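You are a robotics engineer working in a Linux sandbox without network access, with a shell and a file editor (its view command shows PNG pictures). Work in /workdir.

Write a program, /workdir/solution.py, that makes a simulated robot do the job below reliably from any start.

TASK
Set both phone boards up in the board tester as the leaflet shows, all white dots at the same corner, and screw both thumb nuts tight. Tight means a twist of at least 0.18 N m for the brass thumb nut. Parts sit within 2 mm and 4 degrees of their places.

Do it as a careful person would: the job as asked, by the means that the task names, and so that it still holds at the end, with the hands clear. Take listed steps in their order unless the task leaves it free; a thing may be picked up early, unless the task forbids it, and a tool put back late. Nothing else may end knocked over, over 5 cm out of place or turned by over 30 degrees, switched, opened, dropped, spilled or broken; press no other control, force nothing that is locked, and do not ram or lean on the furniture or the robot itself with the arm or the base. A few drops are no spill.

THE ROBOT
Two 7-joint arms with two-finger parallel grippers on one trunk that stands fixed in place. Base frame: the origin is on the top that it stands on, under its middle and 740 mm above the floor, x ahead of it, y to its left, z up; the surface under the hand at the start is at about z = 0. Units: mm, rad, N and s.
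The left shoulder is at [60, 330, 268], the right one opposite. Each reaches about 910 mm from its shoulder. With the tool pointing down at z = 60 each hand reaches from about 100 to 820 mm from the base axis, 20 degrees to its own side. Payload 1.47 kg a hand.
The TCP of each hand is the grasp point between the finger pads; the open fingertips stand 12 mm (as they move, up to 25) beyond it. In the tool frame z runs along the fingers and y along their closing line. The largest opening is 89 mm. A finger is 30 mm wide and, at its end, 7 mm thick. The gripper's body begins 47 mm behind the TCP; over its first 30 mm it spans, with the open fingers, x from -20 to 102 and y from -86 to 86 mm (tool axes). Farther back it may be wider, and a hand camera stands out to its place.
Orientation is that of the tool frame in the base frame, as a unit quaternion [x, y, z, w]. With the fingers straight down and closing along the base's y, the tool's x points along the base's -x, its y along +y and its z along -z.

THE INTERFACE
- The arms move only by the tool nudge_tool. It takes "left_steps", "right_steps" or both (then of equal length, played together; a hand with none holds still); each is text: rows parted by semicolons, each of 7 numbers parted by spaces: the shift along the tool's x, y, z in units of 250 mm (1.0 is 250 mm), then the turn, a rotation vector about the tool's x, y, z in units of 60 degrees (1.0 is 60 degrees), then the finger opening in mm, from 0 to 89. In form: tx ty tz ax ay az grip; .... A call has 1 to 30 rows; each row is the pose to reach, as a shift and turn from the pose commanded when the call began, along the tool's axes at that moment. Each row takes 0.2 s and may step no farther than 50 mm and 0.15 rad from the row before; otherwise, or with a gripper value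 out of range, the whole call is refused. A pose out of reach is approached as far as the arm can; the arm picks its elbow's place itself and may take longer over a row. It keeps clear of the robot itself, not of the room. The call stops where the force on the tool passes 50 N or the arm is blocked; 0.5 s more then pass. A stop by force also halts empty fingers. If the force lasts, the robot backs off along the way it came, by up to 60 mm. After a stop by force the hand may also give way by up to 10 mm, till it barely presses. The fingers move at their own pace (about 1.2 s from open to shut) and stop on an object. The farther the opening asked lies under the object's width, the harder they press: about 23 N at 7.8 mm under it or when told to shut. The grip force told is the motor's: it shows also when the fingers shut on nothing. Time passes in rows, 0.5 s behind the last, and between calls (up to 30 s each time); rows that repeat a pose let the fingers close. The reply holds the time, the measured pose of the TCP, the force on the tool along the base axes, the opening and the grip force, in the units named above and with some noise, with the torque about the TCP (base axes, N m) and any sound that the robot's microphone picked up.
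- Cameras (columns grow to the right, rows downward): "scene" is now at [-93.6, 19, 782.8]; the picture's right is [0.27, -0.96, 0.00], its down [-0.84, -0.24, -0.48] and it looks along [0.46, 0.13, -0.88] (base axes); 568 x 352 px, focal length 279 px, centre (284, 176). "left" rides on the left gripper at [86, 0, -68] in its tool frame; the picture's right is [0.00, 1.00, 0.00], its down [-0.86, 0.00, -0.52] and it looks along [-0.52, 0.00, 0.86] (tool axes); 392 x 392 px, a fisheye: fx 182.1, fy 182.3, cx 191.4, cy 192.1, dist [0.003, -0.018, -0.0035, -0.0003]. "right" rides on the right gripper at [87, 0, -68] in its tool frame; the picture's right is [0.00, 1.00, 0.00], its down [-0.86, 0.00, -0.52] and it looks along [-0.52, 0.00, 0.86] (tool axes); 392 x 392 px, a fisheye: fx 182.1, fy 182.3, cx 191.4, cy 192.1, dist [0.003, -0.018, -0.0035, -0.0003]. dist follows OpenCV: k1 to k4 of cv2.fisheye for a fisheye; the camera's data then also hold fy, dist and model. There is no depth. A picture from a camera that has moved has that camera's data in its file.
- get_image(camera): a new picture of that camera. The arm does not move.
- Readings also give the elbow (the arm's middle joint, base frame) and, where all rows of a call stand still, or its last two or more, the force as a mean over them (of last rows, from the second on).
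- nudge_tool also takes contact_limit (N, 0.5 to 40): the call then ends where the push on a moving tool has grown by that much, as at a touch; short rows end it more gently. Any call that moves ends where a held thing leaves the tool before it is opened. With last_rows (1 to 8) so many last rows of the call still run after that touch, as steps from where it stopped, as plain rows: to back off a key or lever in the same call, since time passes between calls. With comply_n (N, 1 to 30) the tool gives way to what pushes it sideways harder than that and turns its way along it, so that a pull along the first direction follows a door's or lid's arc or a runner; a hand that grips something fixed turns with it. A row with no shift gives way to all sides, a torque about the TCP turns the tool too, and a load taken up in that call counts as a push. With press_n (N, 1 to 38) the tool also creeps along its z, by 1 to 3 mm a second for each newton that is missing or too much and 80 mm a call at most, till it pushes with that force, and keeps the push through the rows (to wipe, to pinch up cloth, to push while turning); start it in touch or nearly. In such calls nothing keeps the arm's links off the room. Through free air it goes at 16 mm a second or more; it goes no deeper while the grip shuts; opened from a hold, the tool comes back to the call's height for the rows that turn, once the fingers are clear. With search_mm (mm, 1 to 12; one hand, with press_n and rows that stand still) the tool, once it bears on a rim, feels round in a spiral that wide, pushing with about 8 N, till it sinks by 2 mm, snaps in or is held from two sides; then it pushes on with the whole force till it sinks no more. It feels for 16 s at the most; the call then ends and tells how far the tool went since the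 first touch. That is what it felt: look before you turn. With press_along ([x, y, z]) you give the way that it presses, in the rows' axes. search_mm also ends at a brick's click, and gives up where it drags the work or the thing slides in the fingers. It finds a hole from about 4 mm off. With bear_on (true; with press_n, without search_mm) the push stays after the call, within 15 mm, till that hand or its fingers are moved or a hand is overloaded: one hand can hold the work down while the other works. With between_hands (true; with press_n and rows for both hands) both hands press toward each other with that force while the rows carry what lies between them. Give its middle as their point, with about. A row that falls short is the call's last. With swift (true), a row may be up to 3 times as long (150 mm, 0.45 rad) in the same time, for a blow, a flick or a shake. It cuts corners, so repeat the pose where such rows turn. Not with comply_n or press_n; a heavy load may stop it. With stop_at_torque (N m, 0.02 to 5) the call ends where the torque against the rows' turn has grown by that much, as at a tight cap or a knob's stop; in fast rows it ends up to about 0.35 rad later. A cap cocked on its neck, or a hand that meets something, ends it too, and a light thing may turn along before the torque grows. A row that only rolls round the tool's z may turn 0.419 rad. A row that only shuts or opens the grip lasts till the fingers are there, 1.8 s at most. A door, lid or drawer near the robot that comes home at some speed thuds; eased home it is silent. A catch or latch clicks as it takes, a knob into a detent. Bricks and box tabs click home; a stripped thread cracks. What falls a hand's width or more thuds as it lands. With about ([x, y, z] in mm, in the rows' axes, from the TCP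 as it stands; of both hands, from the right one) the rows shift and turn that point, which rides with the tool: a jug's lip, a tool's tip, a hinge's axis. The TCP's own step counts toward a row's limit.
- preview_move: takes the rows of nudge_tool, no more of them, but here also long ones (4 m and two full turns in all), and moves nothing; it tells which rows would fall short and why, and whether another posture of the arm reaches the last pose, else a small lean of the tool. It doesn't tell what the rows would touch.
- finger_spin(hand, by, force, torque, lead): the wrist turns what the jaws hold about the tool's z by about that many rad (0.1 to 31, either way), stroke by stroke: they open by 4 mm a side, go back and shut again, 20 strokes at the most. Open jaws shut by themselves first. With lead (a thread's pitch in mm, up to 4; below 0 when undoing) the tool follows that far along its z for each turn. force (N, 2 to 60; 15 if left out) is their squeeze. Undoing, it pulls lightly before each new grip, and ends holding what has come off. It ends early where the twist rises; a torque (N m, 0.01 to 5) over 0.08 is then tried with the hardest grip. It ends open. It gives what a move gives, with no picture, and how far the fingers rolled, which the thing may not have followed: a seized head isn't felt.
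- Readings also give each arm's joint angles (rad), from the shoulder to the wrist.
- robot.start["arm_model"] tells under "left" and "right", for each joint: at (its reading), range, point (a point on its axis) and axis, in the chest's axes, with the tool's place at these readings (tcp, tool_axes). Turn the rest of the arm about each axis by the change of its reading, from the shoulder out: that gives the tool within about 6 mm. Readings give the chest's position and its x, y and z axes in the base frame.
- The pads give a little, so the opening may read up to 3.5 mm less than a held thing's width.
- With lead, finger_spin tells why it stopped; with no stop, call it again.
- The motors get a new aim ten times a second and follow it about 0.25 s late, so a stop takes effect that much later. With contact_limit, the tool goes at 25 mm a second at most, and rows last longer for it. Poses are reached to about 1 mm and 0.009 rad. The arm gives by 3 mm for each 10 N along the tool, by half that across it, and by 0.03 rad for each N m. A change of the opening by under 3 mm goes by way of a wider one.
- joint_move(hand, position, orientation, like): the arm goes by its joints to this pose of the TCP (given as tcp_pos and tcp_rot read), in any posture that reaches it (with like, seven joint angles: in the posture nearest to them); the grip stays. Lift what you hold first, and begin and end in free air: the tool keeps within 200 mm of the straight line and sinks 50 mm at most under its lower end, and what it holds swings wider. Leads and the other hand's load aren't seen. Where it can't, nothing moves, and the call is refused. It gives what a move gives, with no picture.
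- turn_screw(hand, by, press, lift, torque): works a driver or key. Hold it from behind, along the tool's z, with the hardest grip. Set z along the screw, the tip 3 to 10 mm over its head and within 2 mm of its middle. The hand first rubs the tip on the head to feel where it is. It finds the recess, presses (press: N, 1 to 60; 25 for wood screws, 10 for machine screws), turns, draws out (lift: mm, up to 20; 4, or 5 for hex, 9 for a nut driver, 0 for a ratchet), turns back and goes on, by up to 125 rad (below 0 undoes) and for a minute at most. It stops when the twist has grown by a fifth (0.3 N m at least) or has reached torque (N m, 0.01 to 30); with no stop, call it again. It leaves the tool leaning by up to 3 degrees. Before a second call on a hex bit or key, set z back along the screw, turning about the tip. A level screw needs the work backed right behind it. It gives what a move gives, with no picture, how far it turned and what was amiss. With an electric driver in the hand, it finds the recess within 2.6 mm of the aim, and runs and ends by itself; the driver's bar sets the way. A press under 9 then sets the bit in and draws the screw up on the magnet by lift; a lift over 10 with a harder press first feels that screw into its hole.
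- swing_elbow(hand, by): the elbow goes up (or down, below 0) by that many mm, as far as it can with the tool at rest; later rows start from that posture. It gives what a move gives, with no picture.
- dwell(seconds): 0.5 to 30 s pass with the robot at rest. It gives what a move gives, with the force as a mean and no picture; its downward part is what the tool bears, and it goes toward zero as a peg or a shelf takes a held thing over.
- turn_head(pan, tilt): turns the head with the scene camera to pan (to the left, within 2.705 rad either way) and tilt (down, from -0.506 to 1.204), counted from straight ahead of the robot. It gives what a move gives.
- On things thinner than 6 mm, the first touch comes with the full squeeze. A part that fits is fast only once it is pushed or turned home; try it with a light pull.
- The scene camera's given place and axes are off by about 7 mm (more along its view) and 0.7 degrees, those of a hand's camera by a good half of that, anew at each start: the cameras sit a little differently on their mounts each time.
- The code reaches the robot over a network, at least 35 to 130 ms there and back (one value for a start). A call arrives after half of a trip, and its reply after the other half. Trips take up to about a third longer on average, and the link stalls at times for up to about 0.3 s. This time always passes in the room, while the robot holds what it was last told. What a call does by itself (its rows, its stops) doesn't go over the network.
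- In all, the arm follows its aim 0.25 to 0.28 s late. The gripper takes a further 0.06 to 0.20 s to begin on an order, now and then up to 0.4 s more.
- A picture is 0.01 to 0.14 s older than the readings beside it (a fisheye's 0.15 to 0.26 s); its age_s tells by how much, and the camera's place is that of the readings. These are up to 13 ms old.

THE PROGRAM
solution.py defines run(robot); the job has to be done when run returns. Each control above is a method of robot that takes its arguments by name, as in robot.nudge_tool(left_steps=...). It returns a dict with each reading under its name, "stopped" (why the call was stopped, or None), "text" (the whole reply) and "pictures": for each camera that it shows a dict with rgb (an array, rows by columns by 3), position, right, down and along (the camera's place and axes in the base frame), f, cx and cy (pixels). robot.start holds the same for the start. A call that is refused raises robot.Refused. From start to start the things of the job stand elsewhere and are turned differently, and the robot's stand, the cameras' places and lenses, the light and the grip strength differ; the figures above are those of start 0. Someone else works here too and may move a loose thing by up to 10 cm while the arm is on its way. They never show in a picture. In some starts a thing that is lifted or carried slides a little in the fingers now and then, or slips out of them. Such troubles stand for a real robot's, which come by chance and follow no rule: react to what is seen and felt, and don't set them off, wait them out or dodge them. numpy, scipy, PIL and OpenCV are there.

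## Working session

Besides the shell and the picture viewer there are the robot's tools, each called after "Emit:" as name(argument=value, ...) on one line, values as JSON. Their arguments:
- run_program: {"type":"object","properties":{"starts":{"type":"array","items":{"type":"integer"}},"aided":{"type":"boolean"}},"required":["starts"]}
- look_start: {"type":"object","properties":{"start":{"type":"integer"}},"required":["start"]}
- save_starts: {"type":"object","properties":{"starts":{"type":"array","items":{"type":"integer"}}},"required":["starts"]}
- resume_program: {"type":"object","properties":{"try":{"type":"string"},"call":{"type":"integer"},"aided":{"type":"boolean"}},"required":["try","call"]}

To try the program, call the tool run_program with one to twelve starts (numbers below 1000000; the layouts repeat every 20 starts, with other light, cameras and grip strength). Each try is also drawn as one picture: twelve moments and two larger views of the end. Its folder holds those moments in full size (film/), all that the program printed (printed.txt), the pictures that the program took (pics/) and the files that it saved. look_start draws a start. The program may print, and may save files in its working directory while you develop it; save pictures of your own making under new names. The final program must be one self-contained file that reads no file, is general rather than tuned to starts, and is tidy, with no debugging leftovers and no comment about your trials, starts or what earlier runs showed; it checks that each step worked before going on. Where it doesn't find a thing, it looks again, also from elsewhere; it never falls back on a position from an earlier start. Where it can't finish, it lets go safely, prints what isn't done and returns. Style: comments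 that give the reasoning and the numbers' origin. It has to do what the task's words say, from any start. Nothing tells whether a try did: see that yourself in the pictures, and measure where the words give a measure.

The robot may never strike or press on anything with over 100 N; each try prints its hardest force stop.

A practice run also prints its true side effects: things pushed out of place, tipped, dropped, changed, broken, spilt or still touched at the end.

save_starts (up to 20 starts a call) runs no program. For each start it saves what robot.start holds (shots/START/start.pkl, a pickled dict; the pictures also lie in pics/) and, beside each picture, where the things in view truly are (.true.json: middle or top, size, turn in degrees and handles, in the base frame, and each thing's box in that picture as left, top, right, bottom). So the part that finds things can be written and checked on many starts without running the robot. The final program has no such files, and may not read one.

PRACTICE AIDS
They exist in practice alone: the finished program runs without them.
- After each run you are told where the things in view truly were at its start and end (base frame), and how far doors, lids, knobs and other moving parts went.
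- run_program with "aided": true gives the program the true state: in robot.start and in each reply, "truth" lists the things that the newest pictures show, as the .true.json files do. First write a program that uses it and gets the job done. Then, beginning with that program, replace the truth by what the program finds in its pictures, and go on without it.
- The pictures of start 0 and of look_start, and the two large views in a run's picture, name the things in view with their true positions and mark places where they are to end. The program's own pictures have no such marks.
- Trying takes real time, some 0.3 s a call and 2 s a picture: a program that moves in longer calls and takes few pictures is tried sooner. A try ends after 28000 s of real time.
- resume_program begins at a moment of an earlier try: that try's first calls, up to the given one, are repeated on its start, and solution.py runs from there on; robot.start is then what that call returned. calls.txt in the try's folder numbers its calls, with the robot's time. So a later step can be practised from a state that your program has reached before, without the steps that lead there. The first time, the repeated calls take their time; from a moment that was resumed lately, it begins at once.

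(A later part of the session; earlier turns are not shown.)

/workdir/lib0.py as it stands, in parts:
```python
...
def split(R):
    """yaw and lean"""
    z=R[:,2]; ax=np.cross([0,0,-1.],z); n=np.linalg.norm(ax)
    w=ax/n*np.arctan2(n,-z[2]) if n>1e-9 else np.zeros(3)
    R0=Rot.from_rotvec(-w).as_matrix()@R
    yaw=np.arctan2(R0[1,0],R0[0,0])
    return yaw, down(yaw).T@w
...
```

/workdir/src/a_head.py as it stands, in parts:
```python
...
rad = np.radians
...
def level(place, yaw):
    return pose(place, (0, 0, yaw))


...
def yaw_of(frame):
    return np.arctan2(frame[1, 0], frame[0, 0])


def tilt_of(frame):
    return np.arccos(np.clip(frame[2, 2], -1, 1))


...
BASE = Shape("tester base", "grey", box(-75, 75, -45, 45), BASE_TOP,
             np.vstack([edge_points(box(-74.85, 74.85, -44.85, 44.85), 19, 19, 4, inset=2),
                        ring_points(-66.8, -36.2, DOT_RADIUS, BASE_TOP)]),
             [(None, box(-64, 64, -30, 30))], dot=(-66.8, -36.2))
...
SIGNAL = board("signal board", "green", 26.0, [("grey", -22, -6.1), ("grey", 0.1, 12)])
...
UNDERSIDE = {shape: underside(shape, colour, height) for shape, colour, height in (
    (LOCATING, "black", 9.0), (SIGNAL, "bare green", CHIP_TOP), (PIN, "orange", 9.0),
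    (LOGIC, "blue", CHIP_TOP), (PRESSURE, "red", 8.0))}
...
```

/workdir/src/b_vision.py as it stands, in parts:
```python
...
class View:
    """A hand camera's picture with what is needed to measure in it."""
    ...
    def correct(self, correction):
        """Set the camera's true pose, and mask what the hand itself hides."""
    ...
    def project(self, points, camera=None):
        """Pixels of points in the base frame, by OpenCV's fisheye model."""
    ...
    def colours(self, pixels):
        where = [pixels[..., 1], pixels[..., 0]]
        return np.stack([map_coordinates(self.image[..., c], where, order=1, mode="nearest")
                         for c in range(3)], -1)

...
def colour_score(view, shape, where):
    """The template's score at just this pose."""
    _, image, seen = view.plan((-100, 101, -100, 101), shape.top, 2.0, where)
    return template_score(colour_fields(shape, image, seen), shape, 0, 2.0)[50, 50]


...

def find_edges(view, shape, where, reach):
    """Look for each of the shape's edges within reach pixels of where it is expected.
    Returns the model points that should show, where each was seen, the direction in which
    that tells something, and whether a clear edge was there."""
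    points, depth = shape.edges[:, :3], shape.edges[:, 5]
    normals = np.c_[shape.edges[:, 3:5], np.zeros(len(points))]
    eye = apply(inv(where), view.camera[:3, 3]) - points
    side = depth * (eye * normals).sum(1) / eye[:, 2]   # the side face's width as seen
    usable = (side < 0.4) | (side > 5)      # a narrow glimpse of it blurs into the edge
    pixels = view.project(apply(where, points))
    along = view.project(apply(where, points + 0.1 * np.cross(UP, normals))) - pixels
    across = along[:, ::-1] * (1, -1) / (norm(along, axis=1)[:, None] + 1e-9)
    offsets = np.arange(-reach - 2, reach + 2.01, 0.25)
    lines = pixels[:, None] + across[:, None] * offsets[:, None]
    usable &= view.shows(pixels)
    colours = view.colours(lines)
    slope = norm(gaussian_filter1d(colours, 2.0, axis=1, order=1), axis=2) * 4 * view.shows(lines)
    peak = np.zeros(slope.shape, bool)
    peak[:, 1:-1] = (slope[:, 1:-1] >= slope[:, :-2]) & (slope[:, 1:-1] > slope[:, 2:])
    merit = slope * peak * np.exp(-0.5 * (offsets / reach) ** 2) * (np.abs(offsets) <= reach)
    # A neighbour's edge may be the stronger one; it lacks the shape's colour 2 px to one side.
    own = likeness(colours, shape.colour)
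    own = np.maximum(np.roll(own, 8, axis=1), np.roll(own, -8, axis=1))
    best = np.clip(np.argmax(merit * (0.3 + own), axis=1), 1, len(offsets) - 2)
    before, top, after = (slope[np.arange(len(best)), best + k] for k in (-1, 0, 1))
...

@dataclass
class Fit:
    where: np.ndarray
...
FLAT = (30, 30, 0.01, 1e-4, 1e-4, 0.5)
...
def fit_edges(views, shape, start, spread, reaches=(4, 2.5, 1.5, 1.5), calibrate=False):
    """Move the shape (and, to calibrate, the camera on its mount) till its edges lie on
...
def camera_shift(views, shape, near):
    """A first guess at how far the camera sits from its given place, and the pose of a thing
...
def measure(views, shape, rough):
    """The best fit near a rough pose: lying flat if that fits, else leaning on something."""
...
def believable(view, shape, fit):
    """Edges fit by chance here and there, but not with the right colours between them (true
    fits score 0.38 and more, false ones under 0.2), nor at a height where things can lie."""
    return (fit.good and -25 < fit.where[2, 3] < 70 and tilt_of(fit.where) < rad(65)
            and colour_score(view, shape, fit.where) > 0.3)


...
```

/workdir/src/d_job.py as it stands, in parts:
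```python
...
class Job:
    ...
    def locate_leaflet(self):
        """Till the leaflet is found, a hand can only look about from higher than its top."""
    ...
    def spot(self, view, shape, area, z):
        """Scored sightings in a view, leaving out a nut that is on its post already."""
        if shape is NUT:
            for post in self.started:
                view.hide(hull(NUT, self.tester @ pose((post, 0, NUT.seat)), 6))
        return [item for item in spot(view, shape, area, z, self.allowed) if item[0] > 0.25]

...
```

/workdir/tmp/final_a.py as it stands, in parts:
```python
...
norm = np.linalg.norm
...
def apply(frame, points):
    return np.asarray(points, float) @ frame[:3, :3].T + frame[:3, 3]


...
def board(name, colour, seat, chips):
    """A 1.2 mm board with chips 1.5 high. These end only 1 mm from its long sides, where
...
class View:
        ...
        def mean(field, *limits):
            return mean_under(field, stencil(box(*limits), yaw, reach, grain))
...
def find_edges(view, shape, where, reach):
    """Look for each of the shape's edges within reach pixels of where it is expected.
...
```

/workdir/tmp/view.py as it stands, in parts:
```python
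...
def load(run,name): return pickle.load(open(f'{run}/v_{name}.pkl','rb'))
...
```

View /workdir/tmp/m102.png

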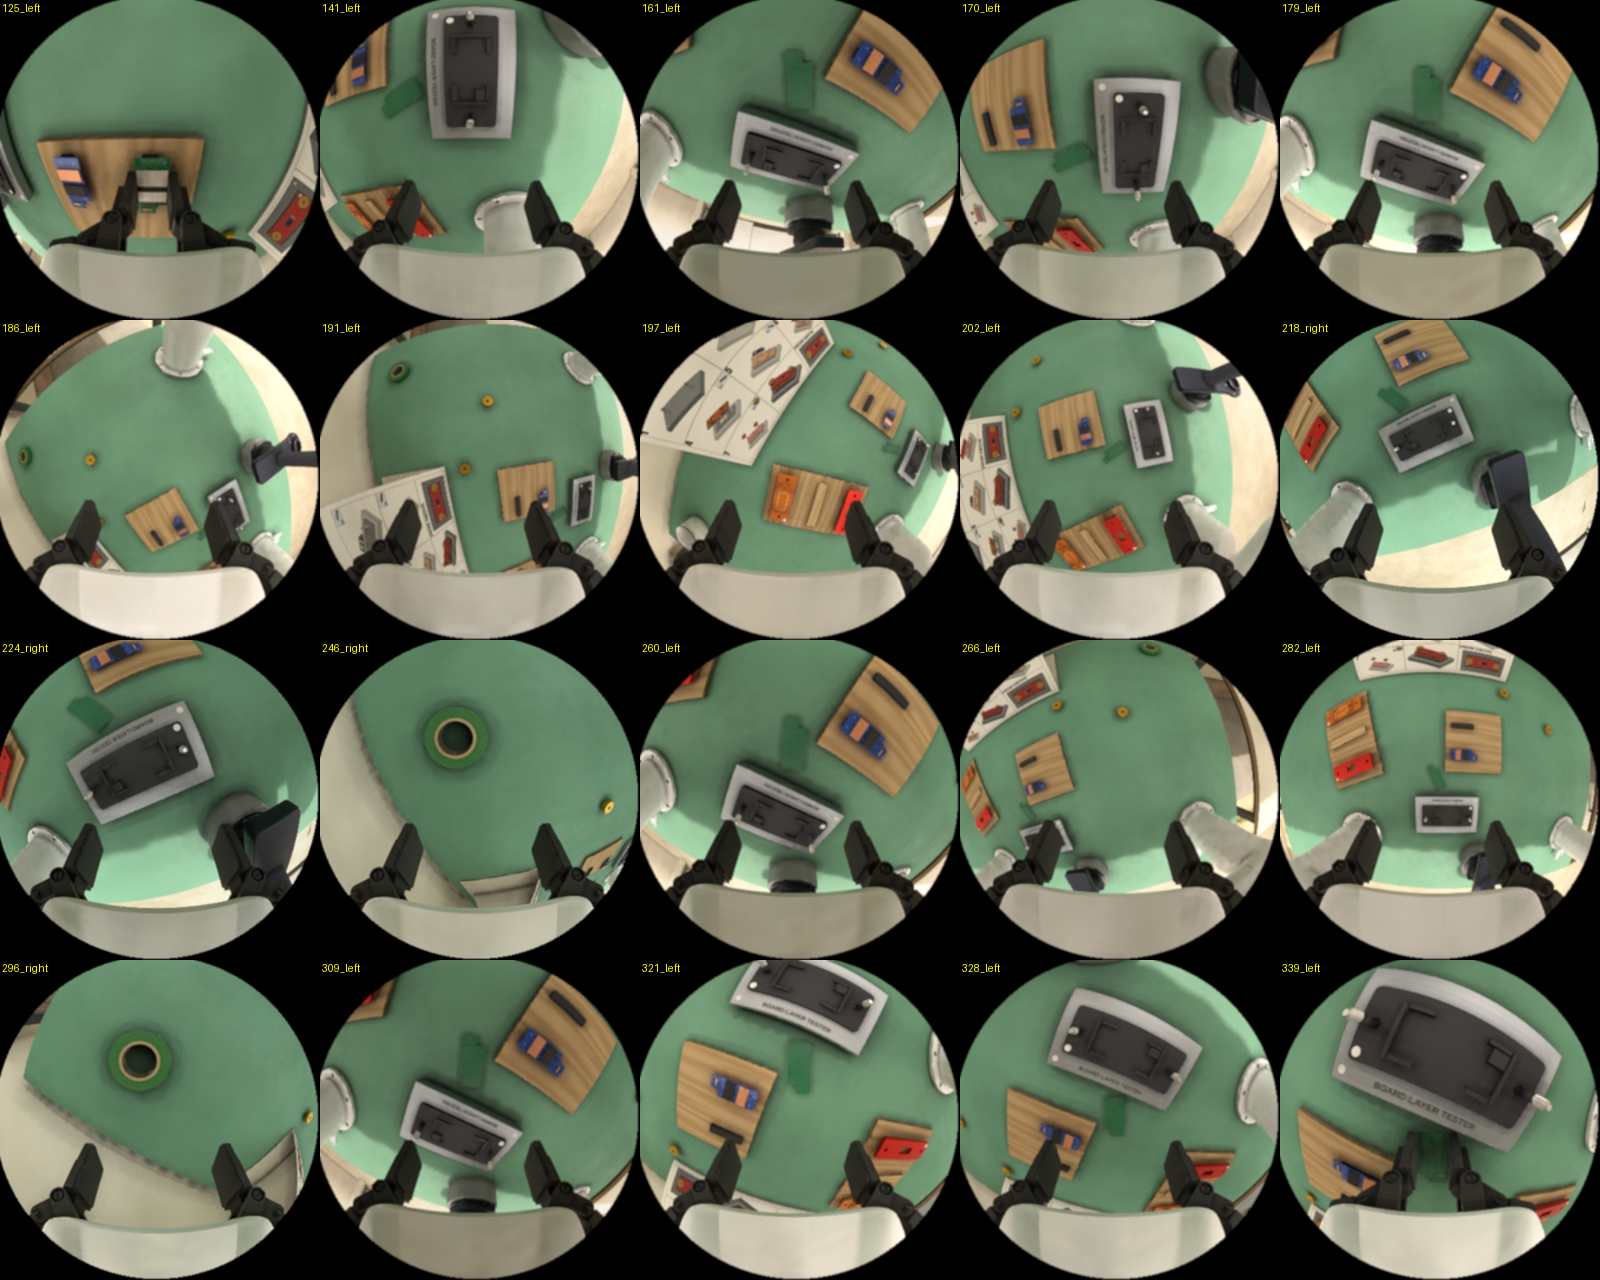

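```bash
cd /workdir; cat tmp/lib.py | head -60; cat runs/033_start102/pics/161_left.json; echo; cat runs/033_start102/pics/000_left.json
```

```text
import pickle, json, sys, time, glob
exec(open('/workdir/src/a_head.py').read()+open('/workdir/src/b_vision.py').read())
np.set_printoptions(precision=2,suppress=True,linewidth=170)
L=json.load(open('/workdir/tmp/layouts.json'))
MOUNT=np.eye(4); MOUNT[:3,:3]=np.array([[0,1,0],[-0.8567,0,-0.5157],[-0.5157,0,0.8567]]).T; MOUNT[:3,3]=[86,0,-68]
def mont(ims, cols):
    ims=list(ims); rows=[]
    while len(ims)%cols: ims.append(np.zeros_like(ims[0]))
    for i in range(0,len(ims),cols): rows.append(np.hstack(ims[i:i+cols]))
    return np.vstack(rows)
def desc(T): return '[%.2f %.2f %.2f] yaw %.2f tilt %.1f'%(*T[:3,3],np.degrees(yaw_of(T)),np.degrees(tilt_of(T)))
def loadv(run,n):
    d=pickle.load(open(glob.glob(f'/workdir/runs/{run}*/v_{n:03d}.pkl')[0],'rb'))
    v=View(d['pic'],d['mount'],d['correction'],d['gap']); v.truth=d.get('truth'); return v
def crop(v,c=None,half=100,size=640):
    c=np.array([191,170.]) if c is None else v.project(np.array(c,float))
    s=size/2/half; M=np.array([[s,0,size/2-c[0]*s],[0,s,size/2-c[1]*s]])
    return cv2.warpAffine(v.lens['rgb'][...,::-1].copy(),M,(size,size),flags=cv2.INTER_CUBIC)
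{"position": [256.9, 142.8, 144.9], "right": [0.3991, -0.9166, -0.0217], "down": [-0.6487, -0.299, 0.6999], "along": [-0.648, -0.2653, -0.714], "f": 182.1, "cx": 191.4, "cy": 192.1, "fy": 182.3, "dist": [0.003, -0.018, -0.0035, -0.0003], "model": "fisheye", "age_s": 0.217}
{"position": [324.9, 212.6, 354.8], "right": [-0.001, 1.0, -0.0006], "down": [0.856, 0.0012, 0.517], "along": [0.517, -0.0, -0.856], "f": 182.1, "cx": 191.4, "cy": 192.1, "fy": 182.3, "dist": [0.003, -0.018, -0.0035, -0.0003], "model": "fisheye", "age_s": 0.197}
```

Emit:
save_starts(starts=[102])

```text
shots/102: start.pkl, pics/000_scene.true.json, pics/000_right.true.json, pics/000_left.true.json
```

```bash
cd /workdir; cat > tmp/lib2.py <<'EOF'
import pickle, json, sys, time, glob
from PIL import Image
exec(open('/workdir/src/a_head.py').read()+open('/workdir/src/b_vision.py').read()+open('/workdir/src/c_arm.py').read()+open('/workdir/src/d_job.py').read())
np.set_printoptions(precision=2,suppress=True,linewidth=170)
def desc(T): return '[%.2f %.2f %.2f] yaw %.2f tilt %.1f'%(*T[:3,3],np.degrees(yaw_of(T)),np.degrees(tilt_of(T)))
def pic(run,name):
    d=json.load(open(f'/workdir/runs/{run}/pics/{name}.json')); d['rgb']=np.array(Image.open(f'/workdir/runs/{run}/pics/{name}.png').convert('RGB')); return d
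class R: pass
def job_for(start):
    r=R(); r.start=pickle.load(open(f'/workdir/shots/{start}/start.pkl','rb')); return Job(r)
def crop(v,c=None,half=100,size=640):
    c=np.array([191,170.]) if c is None else v.project(np.array(c,float))
    s=size/2/half; M=np.array([[s,0,size/2-c[0]*s],[0,s,size/2-c[1]*s]])
    return cv2.warpAffine(v.lens['rgb'][...,::-1].copy(),M,(size,size),flags=cv2.INTER_CUBIC)
EOF
cat > tmp/t102.py <<'EOF'
exec(open('/workdir/tmp/lib2.py').read())
job=job_for(102); job.locate_leaflet(); arm=job.arms[0]
run='033_start102'
V=lambda n: View(pic(run,n),arm.mount,arm.correction,89)
views=[V(n) for n in ('011_left','016_left','022_left','029_left')]
where=level((133,95,0),rad(92))
shift, where = camera_shift(views, BASE, where)
for view in views: view.correct(shift)
fit = fit_edges(views, BASE, where, FLAT, (5, 3, 2, 1.5, 1.5), calibrate=True)
print(fit.quality, desc(fit.where)); arm.correction=shift@fit.correction
job.tester=fit.where
for n in ('141_left','161_left','170_left','179_left','260_left','309_left','321_left','328_left'):
    v=V(n)
    print(n)
    for face in (SIGNAL,UNDERSIDE[SIGNAL]):
        for h in (0,):
            found=job.spot(v,face,(80,360,-10,270),h+face.top)
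            for sc,rough in found:
                f=measure([v],face,rough)
                print('  ', 'under' if face is not SIGNAL else 'top', '%.2f'%sc, desc(rough),'|',desc(f.where),'q %.2f n %d'%(f.quality,f.count),'col %.2f'%colour_score(v,face,f.where), believable(v,face,f))
EOF
python3 tmp/t102.py
```

```text
0.9898580121703854 [132.57 95.72 0.00] yaw 91.82 tilt 0.0
141_left
   under 0.81 [220.00 124.00 0.00] yaw 30.00 tilt 0.0 | [209.62 123.42 22.43] yaw 23.90 tilt 14.3 q 0.70 n 48 col 0.71 True
161_left
   under 0.39 [222.00 124.00 0.00] yaw 30.00 tilt 0.0 | [226.23 124.84 15.49] yaw 28.93 tilt 13.2 q 0.55 n 43 col 0.33 False
170_left
   under 0.76 [222.00 124.00 0.00] yaw 22.50 tilt 0.0 | [222.43 126.93 -2.43] yaw 25.81 tilt 3.0 q 0.95 n 38 col 0.75 True
179_left
   under 0.50 [222.00 126.00 0.00] yaw -150.00 tilt 0.0 | [222.80 134.00 -21.78] yaw -158.55 tilt 16.3 q 0.43 n 35 col 0.40 False
260_left
   under 0.57 [224.00 126.00 0.00] yaw 22.50 tilt 0.0 | [224.36 126.31 7.48] yaw 24.82 tilt 0.0 q 0.49 n 40 col 0.52 False
309_left
   under 0.49 [222.00 124.00 0.00] yaw -150.00 tilt 0.0 | [224.97 126.26 12.59] yaw -152.95 tilt 32.7 q 0.35 n 28 col 0.46 False
321_left
   under 0.69 [222.00 124.00 0.00] yaw 30.00 tilt 0.0 | [221.17 124.79 3.31] yaw 25.13 tilt 7.7 q 0.78 n 63 col 0.68 True
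328_left
   under 0.80 [222.00 124.00 0.00] yaw 22.50 tilt 0.0 | [219.80 124.51 3.95] yaw 25.44 tilt 6.9 q 0.78 n 54 col 0.79 True
```

```bash
cd /workdir; cat >> tmp/t102.py <<'EOF'
U=UNDERSIDE[SIGNAL]
T=level((222,125,0),rad(25.5))
ims=[]
for n in ('141_left','161_left','179_left','260_left','321_left','328_left'):
    v=V(n)
    f=fit_edges([v],U,T,FLAT)
    pts,seen,across,clear=find_edges(v,U,f.where,1.5)
    miss=((v.project(apply(f.where,pts))-seen)*across).sum(1)
    print(n,desc(f.where),'q %.2f'%f.quality,len(pts),'clear',clear.mean().round(2),'near',(abs(miss)<0.7).mean().round(2))
    c=v.project(T[:3,3]); half=55; size=500; s=size/2/half
    im=crop(v,T[:3,3],half,size)
    for p,q,cl in zip(v.project(apply(f.where,pts)),seen,clear):
        a=((q-c)*s+size/2).astype(int); cv2.circle(im,tuple(a),2,(0,255,255) if cl else (0,0,255),-1)
    ims.append(im)
cv2.imwrite('tmp/o.png',np.vstack([np.hstack(ims[:3]),np.hstack(ims[3:])]))
EOF
python3 tmp/t102.py | tail -6
```

```text
141_left [221.43 124.17 0.00] yaw 27.43 tilt 0.0 q 0.36 69 clear 0.57 near 0.54
161_left [221.24 125.53 -0.00] yaw 25.24 tilt 0.0 q 0.43 81 clear 0.44 near 0.8
179_left [221.36 125.38 0.00] yaw 24.83 tilt 0.0 q 0.38 81 clear 0.37 near 0.69
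260_left [221.62 125.52 0.00] yaw 25.04 tilt 0.0 q 0.40 81 clear 0.43 near 0.67
321_left [221.20 124.73 0.00] yaw 25.77 tilt 0.0 q 0.63 81 clear 0.78 near 0.72
328_left [220.42 124.65 0.00] yaw 26.25 tilt 0.0 q 0.70 69 clear 0.75 near 0.77
```

View /workdir/tmp/o.png

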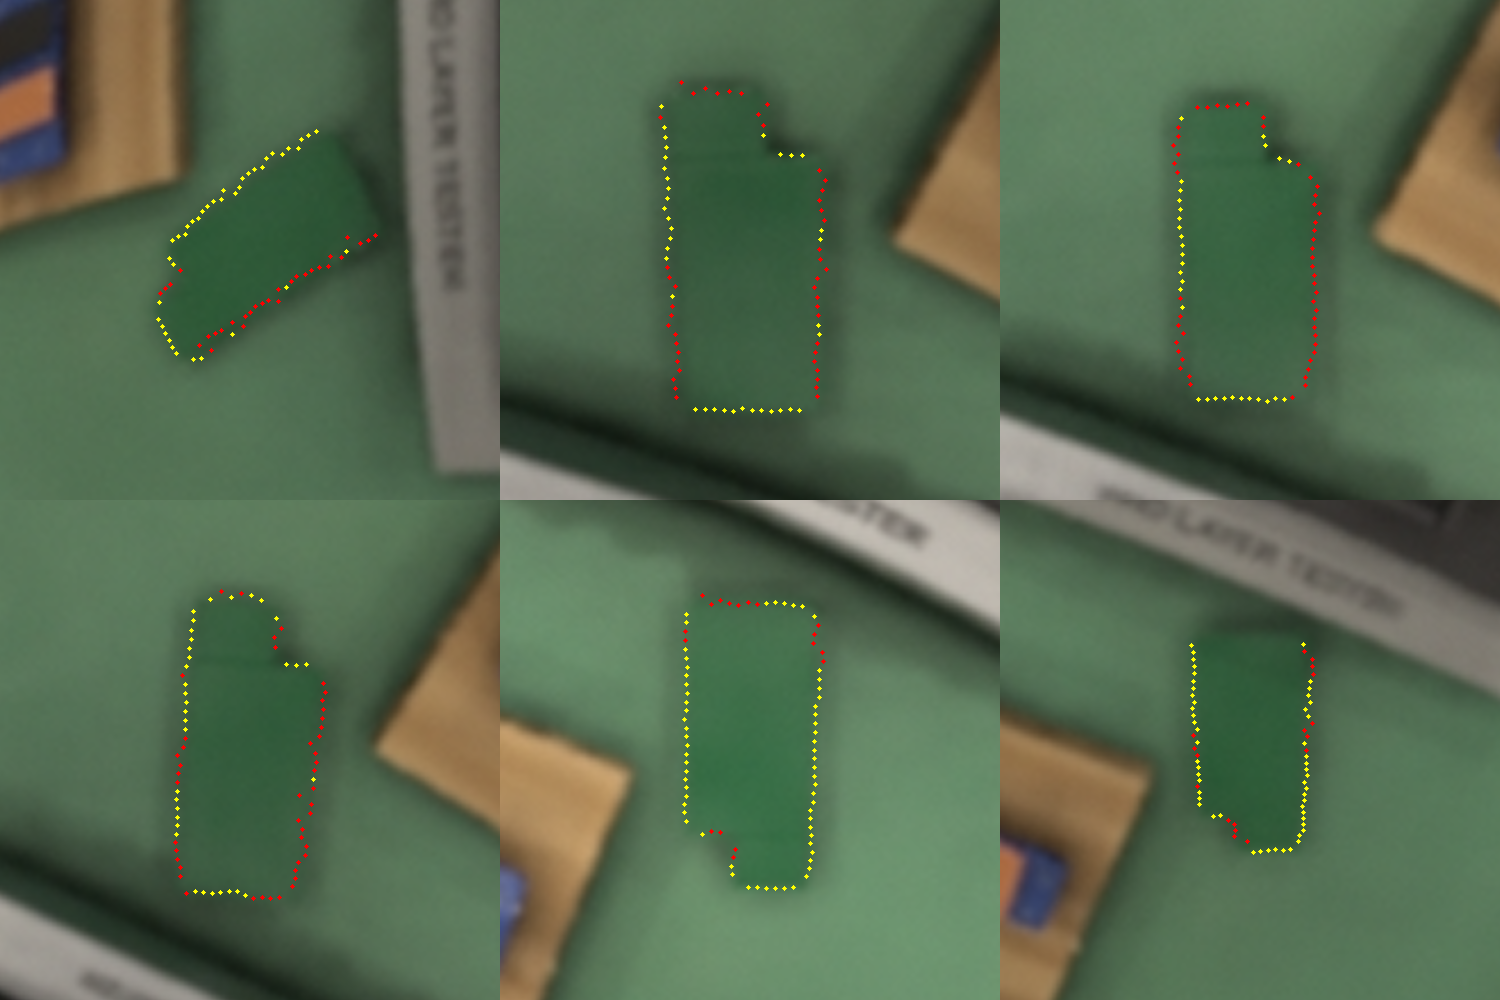

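```bash
cd /workdir; grep -l "signal board(u)" runs/*/printed.txt | while read f; do echo $f $(grep -c "signal board(u)" $f) $(ls $(dirname $f)/v_*.pkl 2>/dev/null | wc -l); done; grep -h "signal board(u)" runs/0[23]*/printed.txt | cut -c1-200 | head -40
```

```text
runs/018_start3/printed.txt 2 57
```

```bash
cd /workdir; grep -n -i -E "upside|\(u\)" runs/*/printed.txt | grep -v -i "thumb nut" | cut -c1-220 | head -40; ls runs | wc -l; ls tmp/*.pkl tmp/keep* 2>/dev/null | head
```

```text
runs/018_start0/printed.txt:66: 134.6    measure locating plate(u) [426.30 95.92 0.92] yaw 100.26 tilt 0.0 q 0.97 n 101 TRUE [426.0, 97.0] yaw -80.0 tilt 180 z [0.0, 9.0] 
runs/018_start0/printed.txt:67: 134.6    fit_edges locating plate(u) [426.25 96.15 0.00] yaw 100.27 tilt 0.0 q 0.95 n 99 TRUE [426.0, 97.0] yaw -80.0 tilt 180 z [0.0, 9.0] 
runs/018_start0/printed.txt:69: 134.6    fit_edges locating plate(u) [426.25 96.15 0.00] yaw 100.27 tilt 0.0 q 0.95 n 99 TRUE [426.0, 97.0] yaw -80.0 tilt 180 z [0.0, 9.0] 
runs/018_start0/printed.txt:441: 538.7    measure logic board(u) [426.72 140.06 1.71] yaw 64.35 tilt 0.0 q 1.00 n 81 TRUE [426.0, 141.0] yaw 65.0 tilt 180 z [0.0, 3.0] 
runs/018_start0/printed.txt:442: 538.7    fit_edges logic board(u) [426.82 140.22 0.00] yaw 64.42 tilt 0.0 q 1.00 n 81 TRUE [426.0, 141.0] yaw 65.0 tilt 180 z [0.0, 3.0] 
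runs/018_start0/printed.txt:444: 538.7    fit_edges logic board(u) [426.82 140.22 0.00] yaw 64.42 tilt 0.0 q 1.00 n 81 TRUE [426.0, 141.0] yaw 65.0 tilt 180 z [0.0, 3.0] 
runs/018_start3/printed.txt:94: 183.4    measure signal board(u) [358.74 -230.60 3.14] yaw 60.26 tilt 0.0 q 0.98 n 79 TRUE [358.0, -229.0] yaw 60.0 tilt 180 z [0.0, 3.0] 
runs/018_start3/printed.txt:97: 188.3    measure signal board(u) [358.66 -230.54 2.89] yaw 60.34 tilt 0.0 q 0.99 n 160 TRUE [358.0, -229.0] yaw 60.0 tilt 180 z [0.0, 3.0] 
runs/018_start3/printed.txt:116: 239.5 SETBACK the signal board lay upside down
runs/018_start3/printed.txt:117:Trying again: the signal board lay upside down
runs/018_start3/printed.txt:205: 396.4    measure pin plate(u) [434.74 66.71 1.07] yaw 80.09 tilt 0.0 q 1.00 n 116 TRUE [434.0, 68.0] yaw 80.0 tilt 180 z [0.0, 9.0] 
runs/018_start3/printed.txt:206: 396.4    fit_edges pin plate(u) [434.80 66.86 0.00] yaw 80.08 tilt 0.0 q 1.00 n 116 TRUE [434.0, 68.0] yaw 80.0 tilt 180 z [0.0, 9.0] 
runs/018_start3/printed.txt:208: 396.4    fit_edges pin plate(u) [434.80 66.86 0.00] yaw 80.08 tilt 0.0 q 1.00 n 116 TRUE [434.0, 68.0] yaw 80.0 tilt 180 z [0.0, 9.0] 
runs/018_start3/printed.txt:226: 449.0 SETBACK the pin plate lay upside down
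runs/018_start3/printed.txt:227:Trying again: the pin plate lay upside down
runs/022_start36/printed.txt:475: 401.3    measure pressure plate(u) [224.30 290.06 6.16] yaw 169.68 tilt 15.7 q 0.96 n 127 TRUE [223.0, 289.0] yaw 170.0 tilt 165 z [0.0, 18.0] 
runs/022_start36/printed.txt:493: 406.8    measure pressure plate(u) [223.79 290.29 5.35] yaw 169.81 tilt 13.8 q 0.98 n 141 TRUE [223.0, 289.0] yaw 170.0 tilt 165 z [0.0, 18.0] 
runs/022_start36/printed.txt:506: 412.1    measure pressure plate(u) [223.85 290.19 5.70] yaw 169.80 tilt 13.6 q 0.97 n 268 TRUE [223.0, 289.0] yaw 170.0 tilt 165 z [0.0, 18.0] 
runs/022_start36/printed.txt:536: 436.8    measure pressure plate(u) [223.47 288.91 6.36] yaw 169.66 tilt 0.0 q 0.78 n 113 TRUE [223.0, 289.0] yaw 170.0 tilt 165 z [0.0, 18.0] 
runs/022_start36/printed.txt:611: 481.9    measure pressure plate(u) [223.64 290.13 4.49] yaw 169.77 tilt 14.6 q 1.00 n 104 TRUE [223.0, 289.0] yaw 170.0 tilt 165 z [0.0, 18.0] 
runs/022_start36/printed.txt:615: 486.0    measure pressure plate(u) [223.55 290.30 5.17] yaw 169.83 tilt 13.6 q 0.96 n 237 TRUE [223.0, 289.0] yaw 170.0 tilt 165 z [0.0, 18.0] 
runs/022_start36/printed.txt:632: 531.5 SETBACK the pressure plate lay upside down
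runs/022_start36/printed.txt:633:Trying again: the pressure plate lay upside down
runs/033_start102/printed.txt:5:Trying again: the signal board lay upside down
91
tmp/fit0.pkl
```

```bash
cd /workdir; sed -n 88,99p runs/018_start3/printed.txt | cut -c1-160; cat > tmp/t102b.py <<'EOF'
exec(open('/workdir/tmp/t102.py').read().split("for n in ('141_left'")[0])
src=open('/workdir/src/b_vision.py').read()
fe=src[src.index('def find_edges'):src.index('@dataclass\nclass Fit')]
import sys
K=float(sys.argv[1]); SIG=float(sys.argv[2])
fe=fe.replace("slope = norm(gaussian_filter1d(colours, 2.0, axis=1, order=1), axis=2)","hue = colours / colours.sum(2, keepdims=True) * K if shape.colour == 'bare green' and K else colours\n    slope = norm(gaussian_filter1d(hue, SIG, axis=1, order=1), axis=2)")
exec(fe)
U=UNDERSIDE[SIGNAL]
def loadv(run,n):
    d=pickle.load(open(glob.glob(f'/workdir/runs/{run}/v_{n:03d}.pkl')[0],'rb'))
    v=View(d['pic'],d['mount'],d['correction'],d['gap']); v.truth=d.get('truth'); return v
T=level((222,125,0),rad(25.5))
cases=[(n,V(n),T) for n in ('141_left','161_left','170_left','179_left','260_left','309_left','321_left','328_left')]
cases+=[(n,loadv('018_start3',n),level((358.5,-230,0),rad(60))) for n in map(int,sys.argv[3:])]
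ims=[]
for n,v,T in cases:
    f=fit_edges([v],U,T,FLAT)
    pts,seen,across,clear=find_edges(v,U,f.where,1.5)
    miss=((v.project(apply(f.where,pts))-seen)*across).sum(1)
    x,y=T[:2,3]
    found=job.spot(v,U,(x-140,x+140,y-140,y+140),U.top)
    m=measure([v],U,found[0][1])
    print(n,desc(f.where),'q %.2f'%f.quality,len(pts),'clear',clear.mean().round(2),'near',(abs(miss)<0.7).mean().round(2),'| %.2f'%found[0][0],desc(m.where),'q %.2f'%m.quality,believable(v,U,m))
    c=v.project(T[:3,3]); half=55; size=300; s=size/2/half
    im=crop(v,T[:3,3],half,size)
    for p,q,cl in zip(v.project(apply(f.where,pts)),seen,clear):
        a=((q-c)*s+size/2).astype(int); cv2.circle(im,tuple(a),1,(0,255,255) if cl else (0,0,255),-1)
    ims.append(im)
while len(ims)%5: ims.append(ims[0]*0)
cv2.imwrite('tmp/o.png',np.vstack([np.hstack(ims[i:i+5]) for i in range(0,len(ims),5)]))
EOF
```

```text
 169.4 >> park 
 183.4 #152 look 15 left [385.7 -181.4 100.0] yaw -119.7 lean [0.1 0. ] j7 -57 elbow z 484
 183.4    spot signal board []
 183.4    spot signal board []
 183.4    spot signal board ['0.11 [ 322.45 -104.43]']
 183.4    spot signal board ['0.79 [ 358.45 -230.43]']
 183.4    measure signal board(u) [358.74 -230.60 3.14] yaw 60.26 tilt 0.0 q 0.98 n 79 TRUE [358.0, -229.0] yaw 60.0 tilt 180 z [0.0, 3.0] 
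 183.4 >> second_look  signal board  
 188.3 #158 look 16 left [367.6 -215.1 98.5] yaw -119.9 lean [-0.2  0.2] j7 -54 elbow z 466
 188.3    measure signal board(u) [358.66 -230.54 2.89] yaw 60.34 tilt 0.0 q 0.99 n 160 TRUE [358.0, -229.0] yaw 60.0 tilt 180 z [0.0, 3.0] 
 188.3 >> take signal board  
 190.1   grip 36.0 gap 35.5 force 0.0 F [0.5, 0.7, -0.3] z 98.6
```

```bash
cd /workdir; for a in "0 2" "400 2" "600 2" "600 3" "800 4"; do echo "== $a"; python3 tmp/t102b.py $a 15 16 | tail -10; done
```

```text
== 0 2
141_left [221.43 124.17 0.00] yaw 27.43 tilt 0.0 q 0.36 69 clear 0.57 near 0.54 | 0.81 [209.34 123.32 22.65] yaw 24.13 tilt 13.6 q 0.65 True
161_left [221.24 125.53 -0.00] yaw 25.24 tilt 0.0 q 0.43 81 clear 0.44 near 0.8 | 0.39 [223.14 126.17 3.91] yaw 24.63 tilt 0.0 q 0.51 False
170_left [220.59 125.05 -0.00] yaw 24.94 tilt 0.0 q 0.69 65 clear 0.69 near 0.77 | 0.76 [216.71 118.24 9.20] yaw 26.06 tilt 2.0 q 0.93 True
179_left [221.36 125.38 0.00] yaw 24.83 tilt 0.0 q 0.38 81 clear 0.37 near 0.69 | 0.51 [223.65 125.63 6.61] yaw -155.63 tilt 0.0 q 0.40 False
260_left [221.62 125.52 0.00] yaw 25.04 tilt 0.0 q 0.40 81 clear 0.43 near 0.67 | 0.57 [223.02 125.85 7.51] yaw 24.41 tilt 9.0 q 0.44 False
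309_left [221.49 125.43 -0.00] yaw 24.91 tilt 0.0 q 0.33 81 clear 0.35 near 0.75 | 0.49 [224.77 126.17 11.52] yaw -152.68 tilt 31.8 q 0.36 False
321_left [221.20 124.73 0.00] yaw 25.77 tilt 0.0 q 0.63 81 clear 0.78 near 0.72 | 0.69 [221.18 124.78 3.28] yaw 25.14 tilt 7.7 q 0.78 True
328_left [220.42 124.65 0.00] yaw 26.25 tilt 0.0 q 0.70 69 clear 0.75 near 0.77 | 0.80 [219.41 124.34 4.15] yaw 25.29 tilt 6.2 q 0.80 True
15 [358.94 -230.37 0.00] yaw 60.48 tilt 0.0 q 0.89 81 clear 0.98 near 0.91 | 0.79 [358.74 -230.60 3.14] yaw 60.26 tilt 0.0 q 0.98 True
16 [359.03 -229.77 0.00] yaw 60.46 tilt 0.0 q 0.93 81 clear 1.0 near 0.93 | 0.88 [358.59 -230.45 2.69] yaw 60.38 tilt 0.0 q 1.00 True
== 400 2
141_left [220.42 124.82 0.00] yaw 26.02 tilt 0.0 q 0.78 69 clear 0.78 near 0.93 | 0.81 [218.78 124.35 2.37] yaw 25.77 tilt 0.0 q 0.77 True
161_left [222.00 125.00 0.00] yaw 25.50 tilt 0.0 q 0.00 81 clear 0.01 near 0.64 | 0.39 [222.00 125.00 0.00] yaw 22.50 tilt 0.0 q 0.00 False
170_left [220.55 123.87 -0.00] yaw 25.48 tilt 0.0 q 0.54 65 clear 0.55 near 0.85 | 0.76 [223.18 127.30 -4.69] yaw 26.36 tilt 3.1 q 0.62 True
179_left [221.02 124.80 0.00] yaw 23.80 tilt 0.0 q 0.17 81 clear 0.16 near 0.65 | 0.51 [221.95 125.10 0.61] yaw -154.98 tilt 0.0 q 0.16 False
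260_left [221.34 124.51 0.00] yaw 26.44 tilt 0.0 q 0.10 81 clear 0.1 near 0.74 | 0.57 [221.41 124.86 -1.73] yaw 24.73 tilt 0.0 q 0.10 False
309_left [221.38 124.45 0.00] yaw 25.66 tilt 0.0 q 0.10 81 clear 0.1 near 0.69 | 0.49 [222.00 125.00 0.00] yaw -150.00 tilt 0.0 q 0.00 False
321_left [220.67 124.33 -0.00] yaw 25.20 tilt 0.0 q 0.47 81 clear 0.47 near 0.93 | 0.69 [221.06 124.48 -1.11] yaw 25.38 tilt 0.0 q 0.48 False
328_left [219.95 124.13 -0.00] yaw 25.58 tilt 0.0 q 0.87 69 clear 0.9 near 0.93 | 0.80 [220.55 124.43 -0.85] yaw 25.62 tilt 0.0 q 0.87 True
15 [359.09 -230.14 -0.00] yaw 60.28 tilt 0.0 q 0.88 81 clear 0.88 near 1.0 | 0.79 [359.09 -230.14 -0.03] yaw 60.28 tilt 0.0 q 0.88 True
16 [359.07 -229.53 -0.00] yaw 60.30 tilt 0.0 q 1.00 81 clear 1.0 near 1.0 | 0.88 [359.13 -229.44 -0.29] yaw 60.31 tilt 0.0 q 1.00 True
== 600 2
141_left [220.44 124.78 0.00] yaw 26.15 tilt 0.0 q 0.94 69 clear 0.97 near 0.94 | 0.81 [219.10 124.45 1.91] yaw 25.73 tilt 0.0 q 0.90 True
161_left [220.53 124.63 0.00] yaw 24.51 tilt 0.0 q 0.33 81 clear 0.38 near 0.65 | 0.39 [221.53 124.77 2.50] yaw 25.14 tilt 0.0 q 0.40 False
170_left [220.52 123.92 -0.00] yaw 25.42 tilt 0.0 q 0.85 65 clear 0.97 near 0.85 | 0.76 [222.05 128.48 -6.37] yaw 23.26 tilt 9.2 q 1.00 True
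179_left [221.30 124.87 0.00] yaw 25.11 tilt 0.0 q 0.53 81 clear 0.54 near 0.73 | 0.51 [221.41 124.79 1.64] yaw -154.86 tilt 0.0 q 0.53 False
260_left [221.71 124.83 0.00] yaw 25.81 tilt 0.0 q 0.59 81 clear 0.62 near 0.78 | 0.57 [221.65 124.79 1.76] yaw 25.66 tilt 0.0 q 0.60 True
309_left [221.70 124.48 0.00] yaw 25.93 tilt 0.0 q 0.48 81 clear 0.49 near 0.7 | 0.49 [221.58 124.48 2.67] yaw -154.31 tilt 0.0 q 0.46 False
321_left [220.79 124.38 -0.00] yaw 25.33 tilt 0.0 q 0.91 81 clear 0.91 near 0.95 | 0.69 [220.87 124.41 -0.42] yaw 25.36 tilt 0.0 q 0.93 True
328_left [219.99 124.15 -0.00] yaw 25.38 tilt 0.0 q 0.93 69 clear 1.0 near 0.93 | 0.80 [222.90 125.50 -1.18] yaw 25.46 tilt 6.1 q 0.99 True
15 [359.08 -230.15 0.00] yaw 60.26 tilt 0.0 q 1.00 81 clear 1.0 near 1.0 | 0.79 [359.07 -230.15 0.03] yaw 60.26 tilt 0.0 q 1.00 True
16 [359.07 -229.53 -0.00] yaw 60.30 tilt 0.0 q 1.00 81 clear 1.0 near 1.0 | 0.88 [359.13 -229.44 -0.29] yaw 60.31 tilt 0.0 q 1.00 True
== 600 3
141_left [220.53 124.77 0.00] yaw 26.04 tilt 0.0 q 0.93 69 clear 0.94 near 0.94 | 0.81 [219.01 124.38 2.15] yaw 25.58 tilt 0.0 q 0.91 True
161_left [221.69 124.65 0.00] yaw 26.20 tilt 0.0 q 0.31 81 clear 0.32 near 0.59 | 0.39 [221.91 124.83 2.69] yaw 25.59 tilt 0.0 q 0.35 False
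170_left [220.60 123.97 -0.00] yaw 25.29 tilt 0.0 q 0.88 65 clear 0.98 near 0.88 | 0.76 [222.53 126.39 -3.28] yaw 26.10 tilt 2.3 q 1.00 True
179_left [221.29 124.83 0.00] yaw 25.29 tilt 0.0 q 0.47 81 clear 0.47 near 0.74 | 0.51 [221.52 124.84 1.22] yaw -154.89 tilt 0.0 q 0.43 False
260_left [221.75 124.85 0.00] yaw 25.70 tilt 0.0 q 0.52 81 clear 0.53 near 0.78 | 0.57 [221.75 124.87 1.48] yaw 25.62 tilt 0.0 q 0.53 False
309_left [221.64 124.58 0.00] yaw 25.52 tilt 0.0 q 0.41 81 clear 0.42 near 0.7 | 0.49 [221.60 124.58 1.22] yaw -154.41 tilt 0.0 q 0.37 False
321_left [220.83 124.37 -0.00] yaw 25.39 tilt 0.0 q 0.86 81 clear 0.86 near 0.99 | 0.69 [220.88 124.39 -0.26] yaw 25.40 tilt 0.0 q 0.86 True
328_left [220.03 124.10 -0.00] yaw 25.29 tilt 0.0 q 0.93 69 clear 1.0 near 0.93 | 0.80 [222.48 125.23 -0.94] yaw 25.40 tilt 5.1 q 1.00 True
15 [359.10 -230.15 -0.00] yaw 60.22 tilt 0.0 q 0.99 81 clear 0.99 near 1.0 | 0.79 [359.11 -230.15 -0.06] yaw 60.22 tilt 0.0 q 0.99 True
16 [359.07 -229.55 -0.00] yaw 60.37 tilt 0.0 q 1.00 81 clear 1.0 near 1.0 | 0.88 [359.15 -229.44 -0.36] yaw 60.37 tilt 0.0 q 1.00 True
== 800 4
141_left [220.58 124.76 0.00] yaw 25.90 tilt 0.0 q 0.96 69 clear 1.0 near 0.96 | 0.81 [219.40 124.44 1.69] yaw 25.70 tilt 0.0 q 0.96 True
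161_left [220.73 124.53 0.00] yaw 25.17 tilt 0.0 q 0.47 81 clear 0.53 near 0.7 | 0.39 [221.54 124.87 2.48] yaw 24.98 tilt 0.0 q 0.51 False
170_left [220.66 124.00 -0.00] yaw 25.23 tilt 0.0 q 0.89 65 clear 1.0 near 0.89 | 0.76 [222.43 126.19 -2.93] yaw 26.03 tilt 1.9 q 1.00 True
179_left [221.40 124.87 0.00] yaw 25.32 tilt 0.0 q 0.63 81 clear 0.64 near 0.78 | 0.51 [221.55 124.81 1.52] yaw -154.60 tilt 0.0 q 0.59 False
260_left [221.66 124.89 0.00] yaw 25.50 tilt 0.0 q 0.67 81 clear 0.68 near 0.84 | 0.57 [221.63 124.83 1.63] yaw 25.50 tilt 0.0 q 0.69 True
309_left [221.73 124.51 0.00] yaw 26.09 tilt 0.0 q 0.64 81 clear 0.67 near 0.75 | 0.49 [221.60 124.57 2.23] yaw -154.05 tilt 0.0 q 0.58 False
321_left [220.84 124.37 -0.00] yaw 25.32 tilt 0.0 q 0.96 81 clear 0.96 near 1.0 | 0.69 [220.84 124.37 -0.03] yaw 25.33 tilt 0.0 q 0.96 True
328_left [220.06 124.09 -0.00] yaw 25.31 tilt 0.0 q 0.94 69 clear 1.0 near 0.94 | 0.80 [220.51 124.29 -0.62] yaw 25.39 tilt 0.0 q 0.94 True
15 [359.11 -230.16 -0.00] yaw 60.23 tilt 0.0 q 1.00 81 clear 1.0 near 1.0 | 0.79 [359.12 -230.15 -0.12] yaw 60.24 tilt 0.0 q 1.00 True
16 [359.08 -229.56 -0.00] yaw 60.40 tilt 0.0 q 1.00 81 clear 1.0 near 1.0 | 0.88 [359.17 -229.41 -0.45] yaw 60.41 tilt 0.0 q 1.00 True
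```

```bash
cd /workdir; sed -n 340,380p runs/033_start102/calls.txt | tr '\n' ';'; cat > tmp/mont.py <<'EOF'
import sys,glob,os
from PIL import Image, ImageDraw
run,lo,hi=sys.argv[1],int(sys.argv[2]),int(sys.argv[3])
names=sorted((os.path.basename(p)[:-4] for p in glob.glob(f'runs/{run}/pics/*.png')),key=lambda n:int(n.split('_')[0]))
names=[n for n in names if lo<=int(n.split('_')[0])<=hi][:20]
W=320
im=Image.new('RGB',(W*5,W*((len(names)+4)//5)))
for i,n in enumerate(names):
    p=Image.open(f'runs/{run}/pics/{n}.png').convert('RGB').resize((W,W))
    ImageDraw.Draw(p).text((2,2),n,fill=(255,255,0))
    im.paste(p,(W*(i%5),W*(i//5)))
im.save('tmp/o.png')
EOF
python3 tmp/mont.py 033_start102 339 540
```

```text
340 382.7 s nudge_tool;341 385.5 s nudge_tool;342 386.3 s nudge_tool;343 387.2 s nudge_tool;344 388.9 s nudge_tool;345 389.8 s nudge_tool;346 389.8 s get_image;347 391.7 s nudge_tool;348 393.7 s nudge_tool;349 393.8 s preview_move;350 397.8 s nudge_tool;351 399.4 s nudge_tool;352 399.6 s preview_move;353 403.4 s nudge_tool;354 405.0 s nudge_tool;355 408.2 s nudge_tool;356 409.1 s nudge_tool;357 409.9 s nudge_tool;358 411.3 s nudge_tool;359 412.5 s nudge_tool;360 414.4 s nudge_tool;361 416.0 s nudge_tool;362 416.1 s preview_move;363 416.2 s preview_move;364 420.0 s nudge_tool;365 420.1 s preview_move;366 423.9 s nudge_tool;367 425.1 s nudge_tool;368 426.8 s nudge_tool;369 427.0 s preview_move;370 427.1 s preview_move;371 427.2 s preview_move;372 427.3 s preview_move;373 427.4 s preview_move;374 432.0 s nudge_tool;375 434.4 s nudge_tool;376 435.2 s nudge_tool;377 435.5 s get_image;378 444.7 s preview_move;379 444.8 s preview_move;380 449.4 s nudge_tool;
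```

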